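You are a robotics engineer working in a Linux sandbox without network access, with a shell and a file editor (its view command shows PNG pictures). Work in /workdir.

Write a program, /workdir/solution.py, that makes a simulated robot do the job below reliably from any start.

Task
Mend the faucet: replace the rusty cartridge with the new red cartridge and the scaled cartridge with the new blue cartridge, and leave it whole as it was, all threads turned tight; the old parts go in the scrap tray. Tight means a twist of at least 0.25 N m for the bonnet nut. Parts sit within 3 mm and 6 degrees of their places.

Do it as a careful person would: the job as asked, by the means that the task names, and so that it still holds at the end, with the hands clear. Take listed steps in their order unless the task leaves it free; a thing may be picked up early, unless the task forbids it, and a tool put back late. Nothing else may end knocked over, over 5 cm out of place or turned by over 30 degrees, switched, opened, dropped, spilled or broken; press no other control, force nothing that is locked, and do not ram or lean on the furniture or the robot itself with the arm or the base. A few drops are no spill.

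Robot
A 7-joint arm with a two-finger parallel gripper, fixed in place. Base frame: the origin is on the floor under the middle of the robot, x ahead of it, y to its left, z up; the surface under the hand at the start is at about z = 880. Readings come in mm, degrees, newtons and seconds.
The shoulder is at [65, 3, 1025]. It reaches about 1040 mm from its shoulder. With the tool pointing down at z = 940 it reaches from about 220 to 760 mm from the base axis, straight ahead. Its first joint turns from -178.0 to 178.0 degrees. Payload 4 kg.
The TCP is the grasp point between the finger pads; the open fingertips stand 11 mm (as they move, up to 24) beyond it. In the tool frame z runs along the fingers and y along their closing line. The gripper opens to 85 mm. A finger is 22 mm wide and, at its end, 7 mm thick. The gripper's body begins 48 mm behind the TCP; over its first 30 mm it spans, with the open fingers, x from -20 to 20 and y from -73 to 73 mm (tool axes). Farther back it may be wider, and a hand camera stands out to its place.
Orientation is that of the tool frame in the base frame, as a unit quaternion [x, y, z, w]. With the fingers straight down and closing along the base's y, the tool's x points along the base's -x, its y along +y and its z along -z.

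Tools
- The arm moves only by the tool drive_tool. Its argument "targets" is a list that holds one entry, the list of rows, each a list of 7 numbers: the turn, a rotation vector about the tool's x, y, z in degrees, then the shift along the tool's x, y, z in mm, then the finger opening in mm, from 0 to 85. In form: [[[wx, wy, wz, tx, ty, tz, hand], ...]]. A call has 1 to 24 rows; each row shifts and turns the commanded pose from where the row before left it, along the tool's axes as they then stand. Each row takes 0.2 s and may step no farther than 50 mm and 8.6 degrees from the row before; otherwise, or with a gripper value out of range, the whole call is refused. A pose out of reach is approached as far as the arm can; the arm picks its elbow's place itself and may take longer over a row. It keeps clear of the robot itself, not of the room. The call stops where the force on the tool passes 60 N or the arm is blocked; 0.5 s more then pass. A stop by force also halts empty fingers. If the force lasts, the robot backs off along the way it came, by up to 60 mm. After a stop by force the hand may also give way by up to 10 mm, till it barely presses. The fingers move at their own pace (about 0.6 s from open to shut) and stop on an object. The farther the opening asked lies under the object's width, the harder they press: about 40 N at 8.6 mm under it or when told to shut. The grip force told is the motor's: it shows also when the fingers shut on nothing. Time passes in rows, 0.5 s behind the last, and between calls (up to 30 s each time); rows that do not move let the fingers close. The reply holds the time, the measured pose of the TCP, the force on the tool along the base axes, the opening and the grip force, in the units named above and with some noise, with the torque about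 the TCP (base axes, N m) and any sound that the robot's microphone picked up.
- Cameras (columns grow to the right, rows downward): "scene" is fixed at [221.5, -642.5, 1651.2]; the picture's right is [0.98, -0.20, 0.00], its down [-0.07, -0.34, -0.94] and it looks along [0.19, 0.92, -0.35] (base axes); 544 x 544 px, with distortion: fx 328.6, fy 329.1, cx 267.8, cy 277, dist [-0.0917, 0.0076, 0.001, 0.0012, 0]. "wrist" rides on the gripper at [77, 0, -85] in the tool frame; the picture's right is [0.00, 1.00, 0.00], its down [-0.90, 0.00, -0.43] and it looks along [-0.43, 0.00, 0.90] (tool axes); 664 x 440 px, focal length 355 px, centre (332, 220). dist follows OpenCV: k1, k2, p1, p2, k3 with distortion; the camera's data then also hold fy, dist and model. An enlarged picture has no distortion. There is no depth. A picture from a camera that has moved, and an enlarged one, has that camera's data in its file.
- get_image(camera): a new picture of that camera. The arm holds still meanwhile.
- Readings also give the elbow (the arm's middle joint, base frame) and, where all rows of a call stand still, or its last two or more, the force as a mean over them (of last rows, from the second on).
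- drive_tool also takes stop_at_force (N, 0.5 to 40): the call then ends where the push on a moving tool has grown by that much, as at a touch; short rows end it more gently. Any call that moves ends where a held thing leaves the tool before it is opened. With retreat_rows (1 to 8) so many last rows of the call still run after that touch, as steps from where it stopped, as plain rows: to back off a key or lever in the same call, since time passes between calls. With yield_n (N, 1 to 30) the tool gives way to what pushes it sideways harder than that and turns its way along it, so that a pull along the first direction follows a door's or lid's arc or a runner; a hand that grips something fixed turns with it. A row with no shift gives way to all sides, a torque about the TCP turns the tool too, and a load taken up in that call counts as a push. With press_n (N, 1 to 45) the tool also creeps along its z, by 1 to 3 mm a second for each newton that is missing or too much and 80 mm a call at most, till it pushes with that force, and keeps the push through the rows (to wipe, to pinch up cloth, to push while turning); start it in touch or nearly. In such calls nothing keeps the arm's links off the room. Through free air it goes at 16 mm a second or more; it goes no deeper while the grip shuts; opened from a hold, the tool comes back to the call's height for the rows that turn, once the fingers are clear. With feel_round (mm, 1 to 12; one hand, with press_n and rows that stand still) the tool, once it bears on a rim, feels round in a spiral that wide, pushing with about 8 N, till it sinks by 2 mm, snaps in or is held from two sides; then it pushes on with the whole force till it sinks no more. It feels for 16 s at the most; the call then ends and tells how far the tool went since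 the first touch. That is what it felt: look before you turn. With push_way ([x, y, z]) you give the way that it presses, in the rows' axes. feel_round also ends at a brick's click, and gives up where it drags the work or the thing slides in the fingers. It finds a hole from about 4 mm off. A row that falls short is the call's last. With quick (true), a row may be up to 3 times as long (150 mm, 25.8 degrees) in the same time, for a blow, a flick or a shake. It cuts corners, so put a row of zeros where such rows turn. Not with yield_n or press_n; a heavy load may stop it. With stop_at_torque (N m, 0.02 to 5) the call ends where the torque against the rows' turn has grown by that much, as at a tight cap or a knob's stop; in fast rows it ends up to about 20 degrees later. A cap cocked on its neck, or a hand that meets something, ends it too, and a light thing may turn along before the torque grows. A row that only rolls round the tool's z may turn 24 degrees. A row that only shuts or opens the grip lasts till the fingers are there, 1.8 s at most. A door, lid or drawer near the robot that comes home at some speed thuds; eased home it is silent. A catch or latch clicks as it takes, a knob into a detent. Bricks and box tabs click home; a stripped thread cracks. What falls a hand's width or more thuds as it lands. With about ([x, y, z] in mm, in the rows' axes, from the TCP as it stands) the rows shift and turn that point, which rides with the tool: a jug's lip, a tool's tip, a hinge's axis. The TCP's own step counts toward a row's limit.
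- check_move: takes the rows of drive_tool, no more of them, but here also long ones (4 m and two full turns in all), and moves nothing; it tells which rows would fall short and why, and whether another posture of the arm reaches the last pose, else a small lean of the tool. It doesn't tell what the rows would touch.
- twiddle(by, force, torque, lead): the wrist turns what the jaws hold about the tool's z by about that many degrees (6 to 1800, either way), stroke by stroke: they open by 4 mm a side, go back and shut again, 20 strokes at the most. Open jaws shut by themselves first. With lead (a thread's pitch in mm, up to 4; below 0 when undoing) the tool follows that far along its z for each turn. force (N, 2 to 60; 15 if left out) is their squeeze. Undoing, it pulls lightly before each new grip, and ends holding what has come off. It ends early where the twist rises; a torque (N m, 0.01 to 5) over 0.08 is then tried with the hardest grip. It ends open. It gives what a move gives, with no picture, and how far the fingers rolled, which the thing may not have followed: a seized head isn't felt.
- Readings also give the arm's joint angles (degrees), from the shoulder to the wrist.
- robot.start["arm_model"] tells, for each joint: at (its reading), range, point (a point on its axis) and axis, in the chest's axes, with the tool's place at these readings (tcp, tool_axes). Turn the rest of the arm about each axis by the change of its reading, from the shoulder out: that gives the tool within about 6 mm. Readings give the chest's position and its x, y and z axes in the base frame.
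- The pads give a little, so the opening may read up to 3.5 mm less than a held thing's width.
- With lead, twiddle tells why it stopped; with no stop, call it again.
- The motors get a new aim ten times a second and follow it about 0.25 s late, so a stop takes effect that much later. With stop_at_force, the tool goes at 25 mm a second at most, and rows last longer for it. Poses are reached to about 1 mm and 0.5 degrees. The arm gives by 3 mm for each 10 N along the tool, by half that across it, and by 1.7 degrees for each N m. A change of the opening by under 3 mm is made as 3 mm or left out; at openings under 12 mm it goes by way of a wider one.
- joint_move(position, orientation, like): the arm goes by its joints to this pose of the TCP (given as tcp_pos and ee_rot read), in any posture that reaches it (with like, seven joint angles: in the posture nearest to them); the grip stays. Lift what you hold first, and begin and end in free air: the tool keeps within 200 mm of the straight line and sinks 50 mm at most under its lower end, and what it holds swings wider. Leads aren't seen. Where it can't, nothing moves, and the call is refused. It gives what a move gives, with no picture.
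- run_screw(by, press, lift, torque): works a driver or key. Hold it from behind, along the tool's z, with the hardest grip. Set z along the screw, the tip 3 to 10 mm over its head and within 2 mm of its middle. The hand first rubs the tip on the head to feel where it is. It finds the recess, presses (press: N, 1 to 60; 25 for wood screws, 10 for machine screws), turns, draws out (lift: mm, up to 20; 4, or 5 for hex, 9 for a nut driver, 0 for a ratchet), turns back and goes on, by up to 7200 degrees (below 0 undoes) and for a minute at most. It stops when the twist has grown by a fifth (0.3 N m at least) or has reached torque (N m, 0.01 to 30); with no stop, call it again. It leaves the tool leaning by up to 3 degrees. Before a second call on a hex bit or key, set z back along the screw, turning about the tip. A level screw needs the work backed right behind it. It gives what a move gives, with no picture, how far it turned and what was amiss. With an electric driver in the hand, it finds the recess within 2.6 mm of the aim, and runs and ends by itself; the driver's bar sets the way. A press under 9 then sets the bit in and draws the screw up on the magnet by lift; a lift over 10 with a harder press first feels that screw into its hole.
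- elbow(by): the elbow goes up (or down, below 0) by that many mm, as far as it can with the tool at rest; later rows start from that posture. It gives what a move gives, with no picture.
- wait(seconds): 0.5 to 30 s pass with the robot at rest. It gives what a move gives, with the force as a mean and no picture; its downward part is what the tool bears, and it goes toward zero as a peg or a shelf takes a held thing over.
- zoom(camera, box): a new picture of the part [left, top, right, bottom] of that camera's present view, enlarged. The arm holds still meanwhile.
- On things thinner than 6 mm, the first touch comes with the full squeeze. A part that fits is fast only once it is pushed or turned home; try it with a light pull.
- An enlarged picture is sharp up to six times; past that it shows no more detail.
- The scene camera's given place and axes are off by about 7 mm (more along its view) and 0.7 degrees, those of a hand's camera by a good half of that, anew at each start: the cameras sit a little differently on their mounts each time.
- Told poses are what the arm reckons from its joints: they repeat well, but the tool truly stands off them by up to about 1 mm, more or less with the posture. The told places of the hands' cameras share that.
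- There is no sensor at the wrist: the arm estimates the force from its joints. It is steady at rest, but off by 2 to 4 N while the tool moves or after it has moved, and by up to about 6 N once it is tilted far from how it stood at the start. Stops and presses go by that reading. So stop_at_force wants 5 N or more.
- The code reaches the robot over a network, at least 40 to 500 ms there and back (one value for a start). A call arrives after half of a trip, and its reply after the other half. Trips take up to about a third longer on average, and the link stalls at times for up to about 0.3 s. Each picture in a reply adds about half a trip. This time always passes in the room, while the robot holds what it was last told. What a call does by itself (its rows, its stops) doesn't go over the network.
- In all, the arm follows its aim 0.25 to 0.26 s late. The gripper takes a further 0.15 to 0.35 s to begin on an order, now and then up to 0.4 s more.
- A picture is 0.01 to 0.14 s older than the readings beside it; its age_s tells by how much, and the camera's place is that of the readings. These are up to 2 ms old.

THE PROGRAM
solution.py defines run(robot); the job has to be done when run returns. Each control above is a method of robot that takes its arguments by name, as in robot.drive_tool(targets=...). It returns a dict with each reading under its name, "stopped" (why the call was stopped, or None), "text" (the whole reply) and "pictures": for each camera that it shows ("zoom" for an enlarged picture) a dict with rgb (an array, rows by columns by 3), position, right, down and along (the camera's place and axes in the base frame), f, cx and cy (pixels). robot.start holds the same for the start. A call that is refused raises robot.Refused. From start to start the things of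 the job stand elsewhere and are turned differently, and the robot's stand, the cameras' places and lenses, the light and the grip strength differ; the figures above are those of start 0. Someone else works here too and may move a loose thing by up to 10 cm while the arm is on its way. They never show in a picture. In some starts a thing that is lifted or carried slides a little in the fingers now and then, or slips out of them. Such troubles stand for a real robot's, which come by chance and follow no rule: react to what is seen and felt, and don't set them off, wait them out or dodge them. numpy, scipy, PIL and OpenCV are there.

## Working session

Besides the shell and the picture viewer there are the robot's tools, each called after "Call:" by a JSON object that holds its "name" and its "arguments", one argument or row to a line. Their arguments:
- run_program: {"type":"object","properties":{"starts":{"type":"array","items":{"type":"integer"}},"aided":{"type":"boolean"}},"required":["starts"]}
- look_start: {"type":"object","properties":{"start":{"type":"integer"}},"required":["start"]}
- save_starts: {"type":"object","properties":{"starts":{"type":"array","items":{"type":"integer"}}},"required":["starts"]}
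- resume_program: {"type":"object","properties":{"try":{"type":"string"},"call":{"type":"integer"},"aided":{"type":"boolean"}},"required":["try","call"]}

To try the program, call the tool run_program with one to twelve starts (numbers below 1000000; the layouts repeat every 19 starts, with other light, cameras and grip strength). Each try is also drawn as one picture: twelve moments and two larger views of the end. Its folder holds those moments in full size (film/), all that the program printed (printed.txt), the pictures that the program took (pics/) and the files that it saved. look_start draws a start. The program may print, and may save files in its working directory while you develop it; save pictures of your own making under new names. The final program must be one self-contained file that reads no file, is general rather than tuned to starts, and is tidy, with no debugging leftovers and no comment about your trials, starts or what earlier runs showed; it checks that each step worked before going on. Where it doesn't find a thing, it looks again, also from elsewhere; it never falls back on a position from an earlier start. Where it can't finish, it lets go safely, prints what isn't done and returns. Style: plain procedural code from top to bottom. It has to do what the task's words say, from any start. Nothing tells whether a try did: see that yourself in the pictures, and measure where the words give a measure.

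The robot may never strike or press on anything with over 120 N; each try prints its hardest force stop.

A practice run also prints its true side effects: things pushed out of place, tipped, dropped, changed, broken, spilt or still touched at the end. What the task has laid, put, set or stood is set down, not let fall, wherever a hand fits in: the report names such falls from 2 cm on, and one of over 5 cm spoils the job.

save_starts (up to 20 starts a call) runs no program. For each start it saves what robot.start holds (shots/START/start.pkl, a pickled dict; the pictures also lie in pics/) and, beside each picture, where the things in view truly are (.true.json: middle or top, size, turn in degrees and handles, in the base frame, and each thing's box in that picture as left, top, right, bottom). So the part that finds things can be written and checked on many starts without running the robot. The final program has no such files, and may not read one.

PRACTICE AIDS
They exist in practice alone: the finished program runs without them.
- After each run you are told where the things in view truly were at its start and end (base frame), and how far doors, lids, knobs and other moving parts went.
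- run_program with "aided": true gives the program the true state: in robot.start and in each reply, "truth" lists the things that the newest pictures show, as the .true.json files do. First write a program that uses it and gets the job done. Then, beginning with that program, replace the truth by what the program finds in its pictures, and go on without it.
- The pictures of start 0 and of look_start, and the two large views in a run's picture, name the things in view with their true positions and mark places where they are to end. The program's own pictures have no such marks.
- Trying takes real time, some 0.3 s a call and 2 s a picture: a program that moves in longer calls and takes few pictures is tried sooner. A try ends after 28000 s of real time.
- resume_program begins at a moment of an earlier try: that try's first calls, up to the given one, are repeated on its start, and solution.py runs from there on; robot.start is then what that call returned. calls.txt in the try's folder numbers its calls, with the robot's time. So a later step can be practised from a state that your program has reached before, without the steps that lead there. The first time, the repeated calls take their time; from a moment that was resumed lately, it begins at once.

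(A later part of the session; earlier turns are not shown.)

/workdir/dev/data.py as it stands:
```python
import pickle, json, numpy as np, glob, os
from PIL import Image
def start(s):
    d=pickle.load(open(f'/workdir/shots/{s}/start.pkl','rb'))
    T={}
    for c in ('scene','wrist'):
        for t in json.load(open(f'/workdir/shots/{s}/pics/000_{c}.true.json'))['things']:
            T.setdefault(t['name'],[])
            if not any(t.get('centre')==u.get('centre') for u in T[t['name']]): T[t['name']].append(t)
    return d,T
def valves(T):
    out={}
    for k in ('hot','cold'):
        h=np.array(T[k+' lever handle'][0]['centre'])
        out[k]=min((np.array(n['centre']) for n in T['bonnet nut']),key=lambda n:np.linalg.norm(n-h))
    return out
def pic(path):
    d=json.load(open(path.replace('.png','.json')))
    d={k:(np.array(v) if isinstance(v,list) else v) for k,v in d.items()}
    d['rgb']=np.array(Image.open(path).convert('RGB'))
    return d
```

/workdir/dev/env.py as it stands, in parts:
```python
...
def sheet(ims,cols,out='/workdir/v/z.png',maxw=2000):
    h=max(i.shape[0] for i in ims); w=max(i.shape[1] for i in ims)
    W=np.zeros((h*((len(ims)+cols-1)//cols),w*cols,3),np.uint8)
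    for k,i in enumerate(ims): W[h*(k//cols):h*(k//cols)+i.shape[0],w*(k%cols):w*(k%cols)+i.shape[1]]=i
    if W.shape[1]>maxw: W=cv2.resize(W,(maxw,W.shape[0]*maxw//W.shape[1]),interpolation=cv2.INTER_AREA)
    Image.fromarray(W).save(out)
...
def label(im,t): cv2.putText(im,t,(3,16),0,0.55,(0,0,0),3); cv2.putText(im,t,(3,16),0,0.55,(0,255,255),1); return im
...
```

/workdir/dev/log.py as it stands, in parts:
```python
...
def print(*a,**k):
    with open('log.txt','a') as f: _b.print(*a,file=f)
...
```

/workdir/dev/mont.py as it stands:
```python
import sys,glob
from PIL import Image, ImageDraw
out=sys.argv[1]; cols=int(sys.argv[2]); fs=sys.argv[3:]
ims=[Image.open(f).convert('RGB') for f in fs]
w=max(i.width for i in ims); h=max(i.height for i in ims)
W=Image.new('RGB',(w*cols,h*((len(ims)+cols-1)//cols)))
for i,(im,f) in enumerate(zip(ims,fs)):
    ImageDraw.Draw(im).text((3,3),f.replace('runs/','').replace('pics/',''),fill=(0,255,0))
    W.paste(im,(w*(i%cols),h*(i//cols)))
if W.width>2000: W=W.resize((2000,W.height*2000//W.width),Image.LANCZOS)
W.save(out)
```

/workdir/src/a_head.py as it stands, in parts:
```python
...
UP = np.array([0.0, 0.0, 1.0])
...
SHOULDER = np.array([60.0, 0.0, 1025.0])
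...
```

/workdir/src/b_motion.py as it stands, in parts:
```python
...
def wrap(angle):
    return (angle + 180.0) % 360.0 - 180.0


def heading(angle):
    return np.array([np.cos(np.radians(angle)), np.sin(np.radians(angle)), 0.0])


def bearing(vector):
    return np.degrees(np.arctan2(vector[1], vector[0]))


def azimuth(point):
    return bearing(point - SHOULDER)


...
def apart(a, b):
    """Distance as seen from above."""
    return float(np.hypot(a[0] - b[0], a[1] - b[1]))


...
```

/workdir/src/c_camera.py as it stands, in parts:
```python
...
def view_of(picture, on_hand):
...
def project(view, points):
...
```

```bash
cd /workdir; cat > dev/f1.py <<'E'
exec(open('/workdir/dev/env.py').read())
for s in range(19):
    Ts={}
    for k in (s,s+19,s+38):
        d,T=data.start(k)
        for n in T:
            if n not in Ts or len(T[n])>len(Ts[n]): Ts[n]=T[n]
    T=Ts
    V=data.valves(T); hot,cold=V['hot'],V['cold']; u=bearing(hot-cold)
    def st(P): d=np.array(P)-cold; return '(%4.0f,%4.0f|r%3.0f az%4.0f)'%(d@heading(u),d@heading(u+90),apart(P,SHOULDER),azimuth(np.array(P,float)))
    print(s,'u%4.0f'%u,'cold',st(cold),'hot',st(hot),'red',st(T['red cartridge'][0]['centre']),'blue',st(T['blue cartridge'][0]['centre']),'tray',st(T['faucet scrap'][0]['top']),'%4.0f'%wrap(T['faucet scrap'][0]['yaw']-u), 'tcp',np.round(d['tcp_pos']))
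print(sorted({n for k in range(59) for n in data.start(k)[1]}))
E
python3 dev/f1.py; python3 dev/mont.py v/z.png 3 runs/017_start1/pics/00{3,6,8}_wrist.png runs/017_start17/pics/00{3,6,8}_wrist.png runs/017_start26/pics/00{3,6,8}_wrist.png 2>&1 | tail -1; ls runs/017_start17/pics runs/017_start26/pics | grep png | tr '\n' ' '
```

```text
0 u   0 cold (   0,   0|r320 az  33) hot ( 204,   0|r503 az  20) red (  40,-123|r312 az  10) blue ( -37, -95|r244 az  19) tray ( 389,  -7|r678 az  14) -172 tcp [ 350.  246. 1163.]
1 u -90 cold (   0,   0|r348 az -71) hot ( 204,   0|r544 az -78) red ( -80, -61|r254 az -78) blue ( -94,   2|r262 az -63) tray ( 314, -74|r643 az -86)  179 tcp [ 124. -355. 1167.]
2 u -45 cold (   0,   0|r369 az  -6) hot ( 202,   0|r541 az -20) red ( -92,  33|r329 az   9) blue (-100,-122|r217 az -14) tray ( 366, -30|r683 az -28) -166 tcp [ 236. -293. 1159.]
3 u   0 cold (   0,   0|r319 az   4) hot ( 204,   0|r523 az   3) red (-117,  50|r215 az  20) blue (-137, 115|r229 az  38) tray ( 340, -55|r659 az  -3)  155 tcp [ 301. -226. 1222.]
4 u -45 cold (   0,   0|r361 az -24) hot ( 203,   0|r555 az -31) red (-102,  22|r280 az -12) blue ( -80,-111|r257 az -40) tray ( 340,  42|r698 az -30)  162 tcp [ 289. -241. 1137.]
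5 u   0 cold (   0,   0|r390 az  35) hot ( 204,   0|r568 az  23) red ( 279,  83|r672 az  27) blue (-115, -70|r255 az  37) tray ( 347, -69|r683 az  13) -179 tcp [ 398.  178. 1137.]
6 u -45 cold (   0,   0|r339 az -12) hot ( 204,   0|r522 az -25) red ( -98,-114|r200 az -25) blue (-112, -18|r239 az  -2) tray ( 353, -71|r648 az -35) -167 tcp [ 154. -343. 1137.]
7 u   0 cold (   0,   0|r384 az  46) hot ( 204,   0|r546 az  30) red ( -84,  25|r352 az  58) blue (  43,-129|r344 az  25) tray ( 319, -85|r617 az  18) -176 tcp [ 365.   93. 1136.]
8 u   0 cold (   0,   0|r342 az  21) hot ( 204,   0|r537 az  13) red (  65, -97|r384 az   4) blue (   0,-106|r319 az   3) tray ( 348, -17|r675 az   9)  157 tcp [ 308.  216. 1198.]
9 u -90 cold (   0,   0|r455 az -46) hot ( 204,   0|r618 az -59) red ( -76,  25|r423 az -37) blue ( 154,-133|r515 az -69) tray ( 335, -33|r720 az -67) -175 tcp [ 417. -193. 1137.]
10 u -45 cold (   0,   0|r339 az -12) hot ( 204,   0|r522 az -25) red ( -40, 123|r392 az   6) blue ( -86, -16|r260 az  -5) tray ( 357,  28|r676 az -27)  159 tcp [ 251. -280. 1137.]
11 u -45 cold (   0,   0|r369 az  -6) hot ( 202,   0|r541 az -20) red ( -93,  39|r334 az   9) blue (-120,  91|r363 az  18) tray ( 348,  20|r683 az -23) -176 tcp [ 341. -158. 1227.]
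12 u   0 cold (   0,   0|r384 az  46) hot ( 204,   0|r546 az  30) red (-119,  81|r386 az  67) blue ( -37,-114|r282 az  35) tray ( 318,   3|r649 az  25) -179 tcp [ 238.  291. 1205.]
13 u -45 cold (   0,   0|r383 az -16) hot ( 203,   0|r569 az -26) red (-118,  92|r351 az   7) blue (-120,-125|r224 az -30) tray ( 371,  -5|r729 az -31) -161 tcp [ 366. -317. 1137.]
14 u   0 cold (   0,   0|r320 az  33) hot ( 204,   0|r503 az  20) red ( -65,-135|r207 az  11) blue (-144, 123|r323 az  67) tray ( 326, -10|r616 az  16)  177 tcp [ 376.   22. 1160.]
15 u   0 cold (   0,   0|r363 az  29) hot ( 204,   0|r551 az  19) red ( -79,  84|r352 az  47) blue (-144,  91|r318 az  57) tray ( 323,  -9|r662 az  15)  173 tcp [ 359. -111. 1169.]
16 u   0 cold (   0,   0|r384 az  46) hot ( 204,   0|r546 az  30) red (-130,  86|r386 az  69) blue ( -83,-131|r234 az  38) tray ( 329,  -4|r656 az  24) -176 tcp [ 377.  264. 1137.]
17 u  45 cold (   0,   0|r343 az  56) hot ( 204,   0|r544 az  52) red ( -23,-112|r316 az  37) blue ( -91, -20|r250 az  56) tray ( 349, -42|r685 az  47)  155 tcp [  94.  364. 1136.]
18 u   0 cold (   0,   0|r455 az  46) hot ( 204,   0|r615 az  32) red ( 119, 121|r624 az  46) blue ( 128,-121|r490 az  25) tray ( 355,  -6|r745 az  25)  153 tcp [ 432.  159. 1166.]
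['blue cartridge', 'bonnet nut', 'cold lever handle', 'copper coupling', 'copper pipe piece', 'drain drawer', 'faucet scrap', 'faucet stand', 'hot lever handle', 'red cartridge', 'rusty cartridge', 'scaled cartridge', 'scrap tray', 'thirty amp fuse', 'tool battery']
FileNotFoundError: [Errno 2] No such file or directory: 'runs/017_start17/pics/003_wrist.png'
000_scene.png 000_wrist.png 004_wrist.png 006_wrist.png 009_wrist.png 011_wrist.png 014_wrist.png 016_wrist.png 019_wrist.png 021_wrist.png 024_wrist.png 030_wrist.png 032_wrist.png 035_wrist.png 043_wrist.png 049_wrist.png 056_wrist.png 000_scene.png 000_wrist.png 003_wrist.png 006_wrist.png 008_wrist.png 011_wrist.png 013_wrist.png 016_wrist.png 019_wrist.png 021_wrist.png 024_wrist.png 030_wrist.png 033_wrist.png 035_wrist.png 044_wrist.png 051_wrist.png 057_wrist.png 
```

```bash
cd /workdir; cat > dev/f2.py <<'E'
exec(open('/workdir/dev/env.py').read())
for s in range(59):
    d,T=data.start(s)
    V=data.valves(T) if 'hot lever handle' in T and 'cold lever handle' in T else None
    for n in ('drain drawer','rusty cartridge','scaled cartridge'):
        if n in T and V: print(s,n,T[n][0].get('centre'),T[n][0].get('size'),'hot' if apart(T[n][0]['centre'],V['hot'])<apart(T[n][0]['centre'],V['cold']) else 'cold')
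E
python3 dev/f2.py | head -40; python3 dev/mont.py v/z.png 3 runs/017_start1/pics/00{3,6,8}_wrist.png runs/017_start17/pics/00{4,6,9}_wrist.png runs/017_start26/pics/00{3,6,8}_wrist.png runs/017_start18/pics/00[1-9]_wrist.png
```

```text
3 drain drawer [604.0, 26.0, 761.0] None hot
3 rusty cartridge [582.0, 25.0, 979.0] [30.0, 30.0, 69.0] hot
4 rusty cartridge [535.0, -287.0, 979.0] [30.0, 30.0, 69.0] hot
5 scaled cartridge [378.0, 225.0, 979.0] [30.0, 30.0, 69.0] cold
6 rusty cartridge [535.0, -217.0, 979.0] [30.0, 30.0, 69.0] hot
7 rusty cartridge [532.0, 275.0, 979.0] [30.0, 30.0, 69.0] hot
8 rusty cartridge [582.0, 125.0, 979.0] [30.0, 30.0, 69.0] hot
12 scaled cartridge [328.0, 275.0, 979.0] [30.0, 30.0, 69.0] cold
13 rusty cartridge [570.0, -252.0, 979.0] [30.0, 30.0, 69.0] hot
14 drain drawer [554.0, 176.0, 761.0] None hot
15 rusty cartridge [582.0, 175.0, 979.0] [30.0, 30.0, 69.0] hot
20 scaled cartridge [175.0, -328.0, 979.0] [30.0, 30.0, 69.0] cold
21 scaled cartridge [427.0, -38.0, 979.0] [30.0, 30.0, 69.0] cold
23 rusty cartridge [535.0, -287.0, 979.0] [30.0, 30.0, 69.0] hot
25 rusty cartridge [535.0, -217.0, 979.0] [30.0, 30.0, 69.0] hot
25 scaled cartridge [391.0, -73.0, 979.0] [30.0, 30.0, 69.0] cold
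29 rusty cartridge [535.0, -217.0, 979.0] [30.0, 30.0, 69.0] hot
30 rusty cartridge [570.0, -181.0, 979.0] [30.0, 30.0, 69.0] hot
30 scaled cartridge [427.0, -38.0, 979.0] [30.0, 30.0, 69.0] cold
32 scaled cartridge [427.0, -108.0, 979.0] [30.0, 30.0, 69.0] cold
33 rusty cartridge [532.0, 175.0, 979.0] [30.0, 30.0, 69.0] hot
34 rusty cartridge [582.0, 175.0, 979.0] [30.0, 30.0, 69.0] hot
40 scaled cartridge [427.0, -38.0, 979.0] [30.0, 30.0, 69.0] cold
42 rusty cartridge [535.0, -287.0, 979.0] [30.0, 30.0, 69.0] hot
43 drain drawer [604.0, 226.0, 761.0] None hot
43 rusty cartridge [582.0, 225.0, 979.0] [30.0, 30.0, 69.0] hot
44 scaled cartridge [391.0, -73.0, 979.0] [30.0, 30.0, 69.0] cold
48 rusty cartridge [535.0, -217.0, 979.0] [30.0, 30.0, 69.0] hot
48 scaled cartridge [391.0, -73.0, 979.0] [30.0, 30.0, 69.0] cold
51 rusty cartridge [570.0, -252.0, 979.0] [30.0, 30.0, 69.0] hot
51 scaled cartridge [427.0, -108.0, 979.0] [30.0, 30.0, 69.0] cold
53 rusty cartridge [582.0, 175.0, 979.0] [30.0, 30.0, 69.0] hot
55 scaled cartridge [250.0, 285.0, 979.0] [30.0, 30.0, 69.0] cold
57 rusty cartridge [532.0, 175.0, 979.0] [30.0, 30.0, 69.0] hot
```

View /workdir/v/z.png

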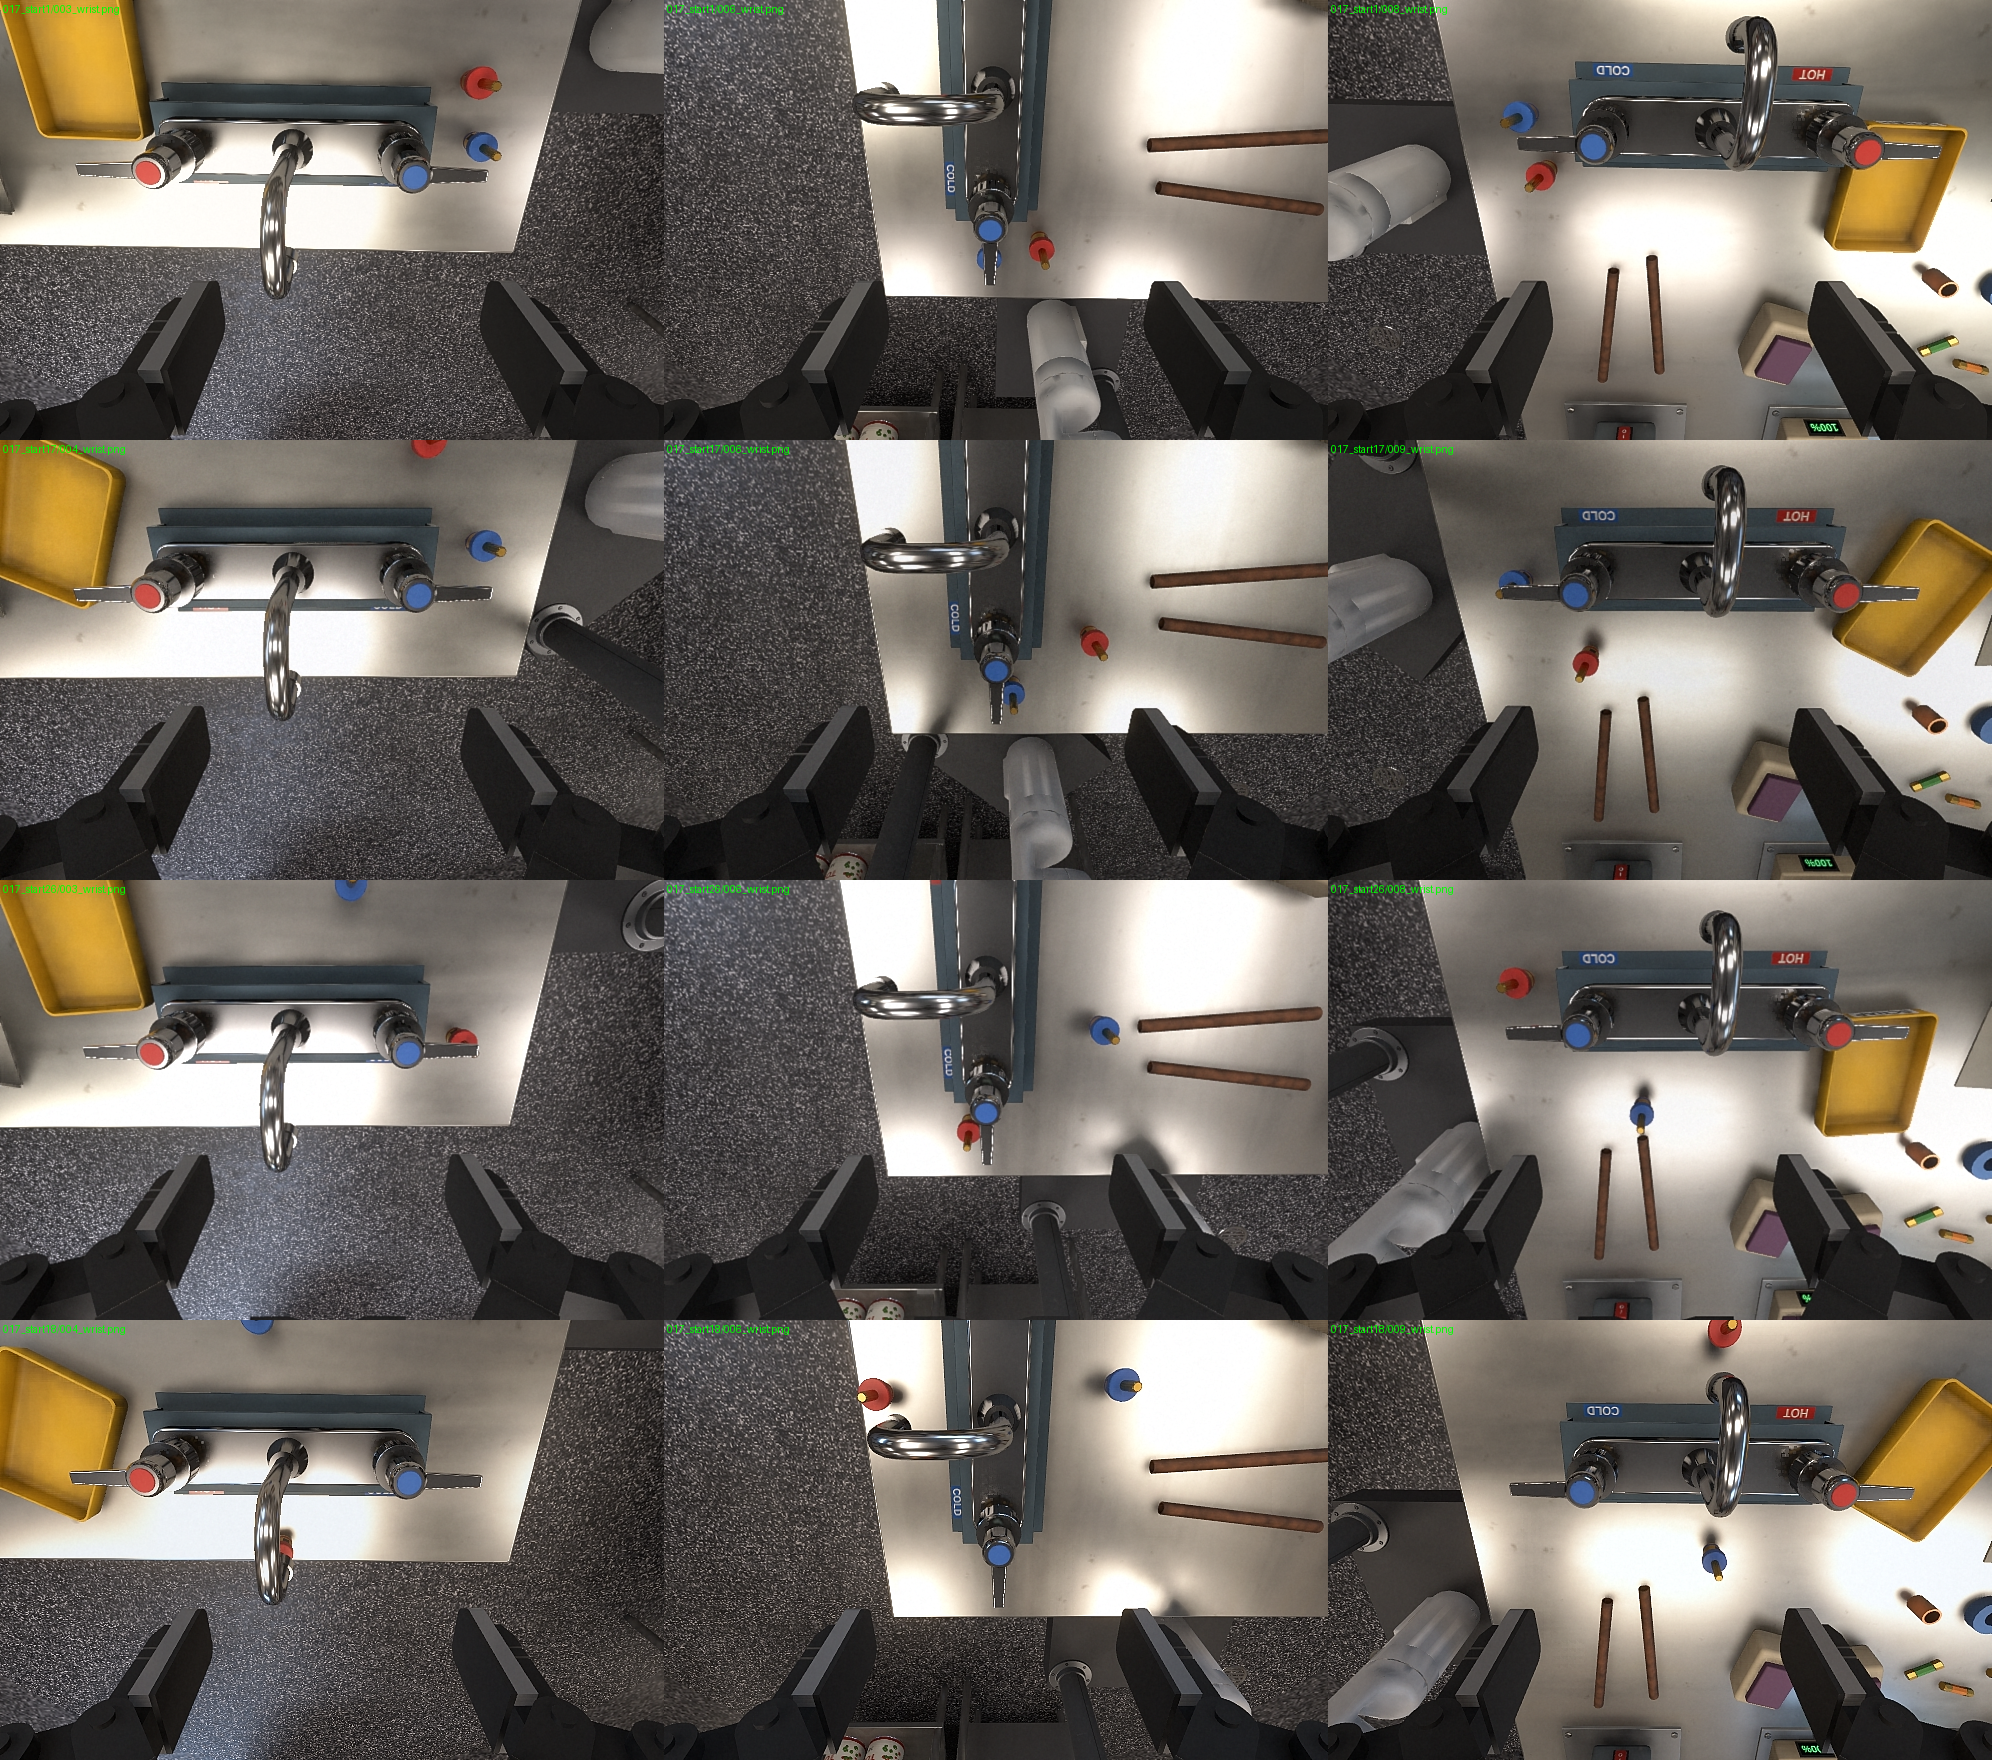

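```bash
cd /workdir; cat > dev/f3.py <<'E'
exec(open('/workdir/dev/env.py').read())
ims=[]
for s in (0,1,2,4,9,13,17,18):
    d,T=data.start(s); v=view_of(d['pictures']['scene'],False)
    P=np.array(T['faucet scrap'][0]['top']); u=project(v,P+40*UP); h=260*v['f'][0]/((P-v['p'])@v['R'][:,2])
    M=np.array([[250/h,0,250-u[0]*250/h],[0,250/h,250-u[1]*250/h]])
    ims.append(label(cv2.warpAffine(v['rgb'],M,(500,500),flags=cv2.INTER_CUBIC),str(s)))
sheet(ims,4)
print({data.start(s)[1]['red cartridge'][0]['foot_top_z'][0] for s in range(59) if 'red cartridge' in data.start(s)[1]})
E
python3 dev/f3.py
```

```text
{880.0}
```

View /workdir/v/z.png

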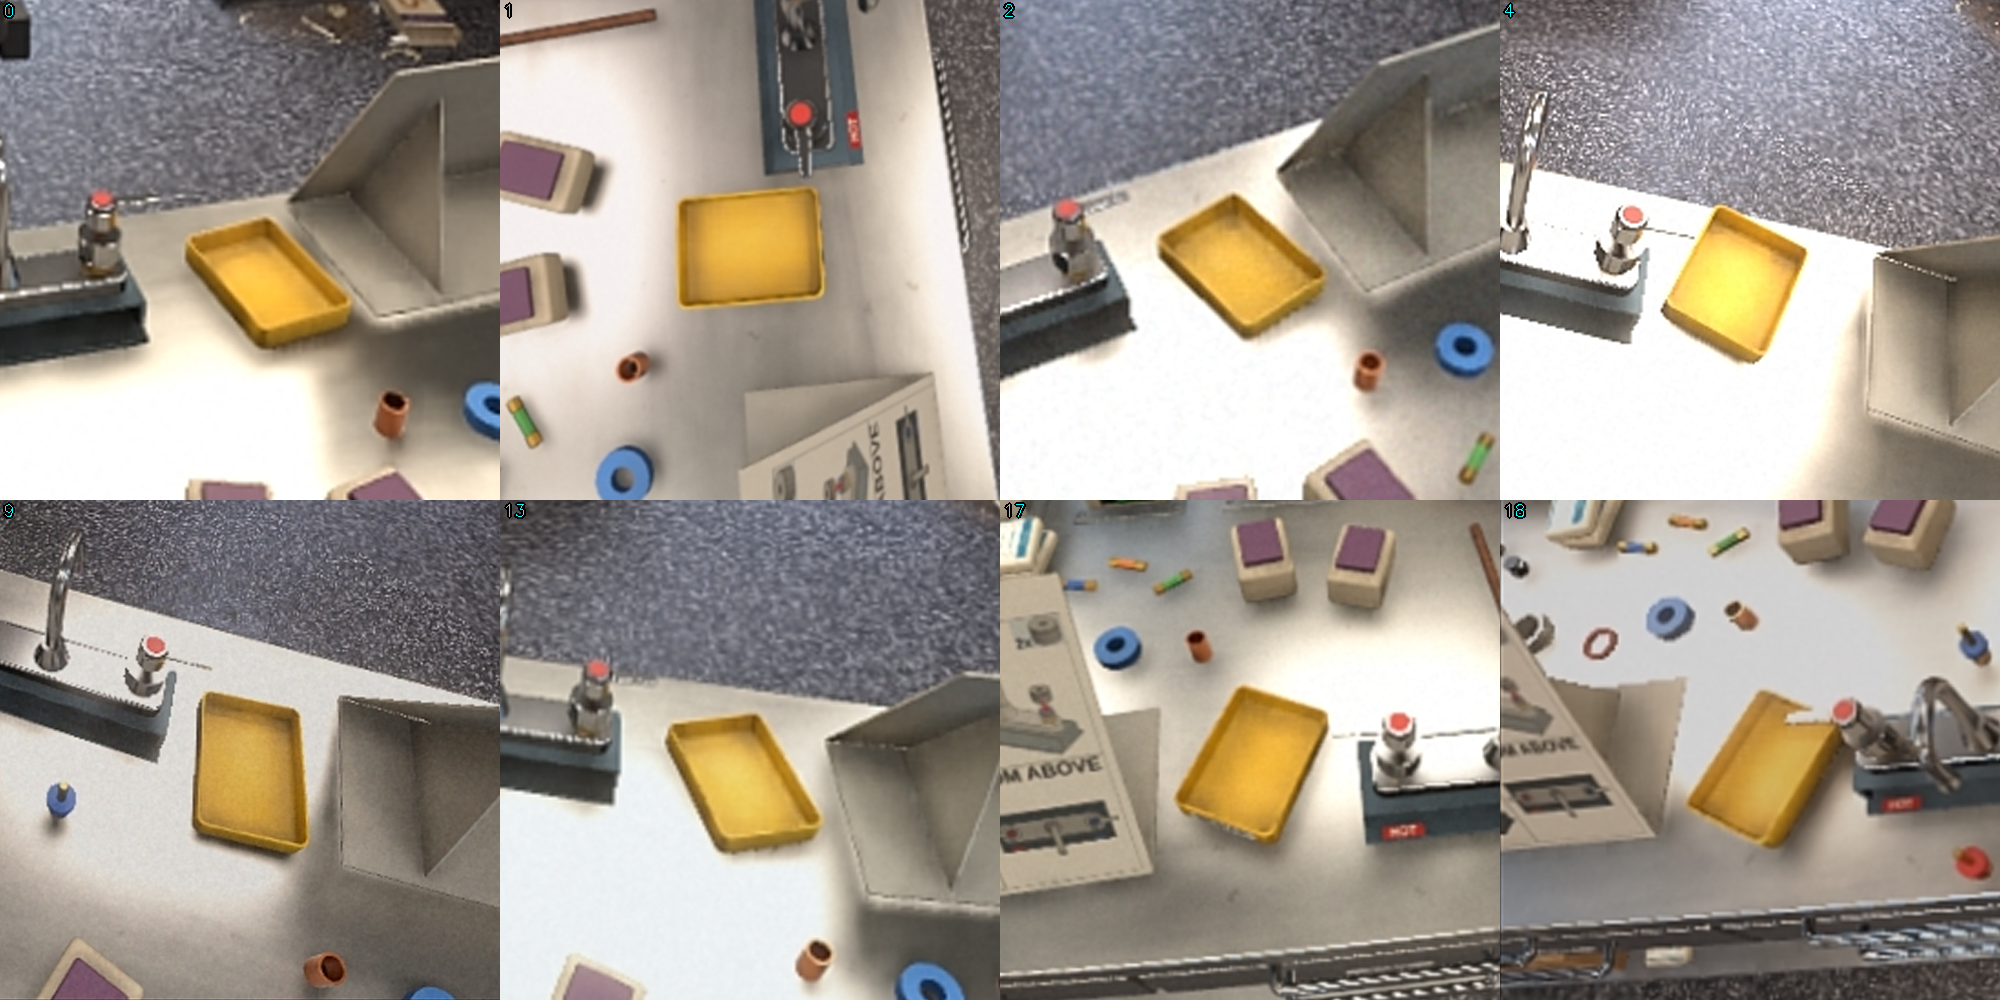

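```bash
cd /workdir; ls runs/002_start1*/pics | grep png; python3 dev/mont.py v/z.png 3 runs/002_start17/pics/*zoom*.png runs/002_start15/pics/*zoom*.png
```

```text
000_scene.png
000_wrist.png
001_zoom.png
002_zoom.png
000_scene.png
000_wrist.png
001_zoom.png
002_zoom.png
003_zoom.png
004_zoom.png
005_zoom.png
006_zoom.png
```

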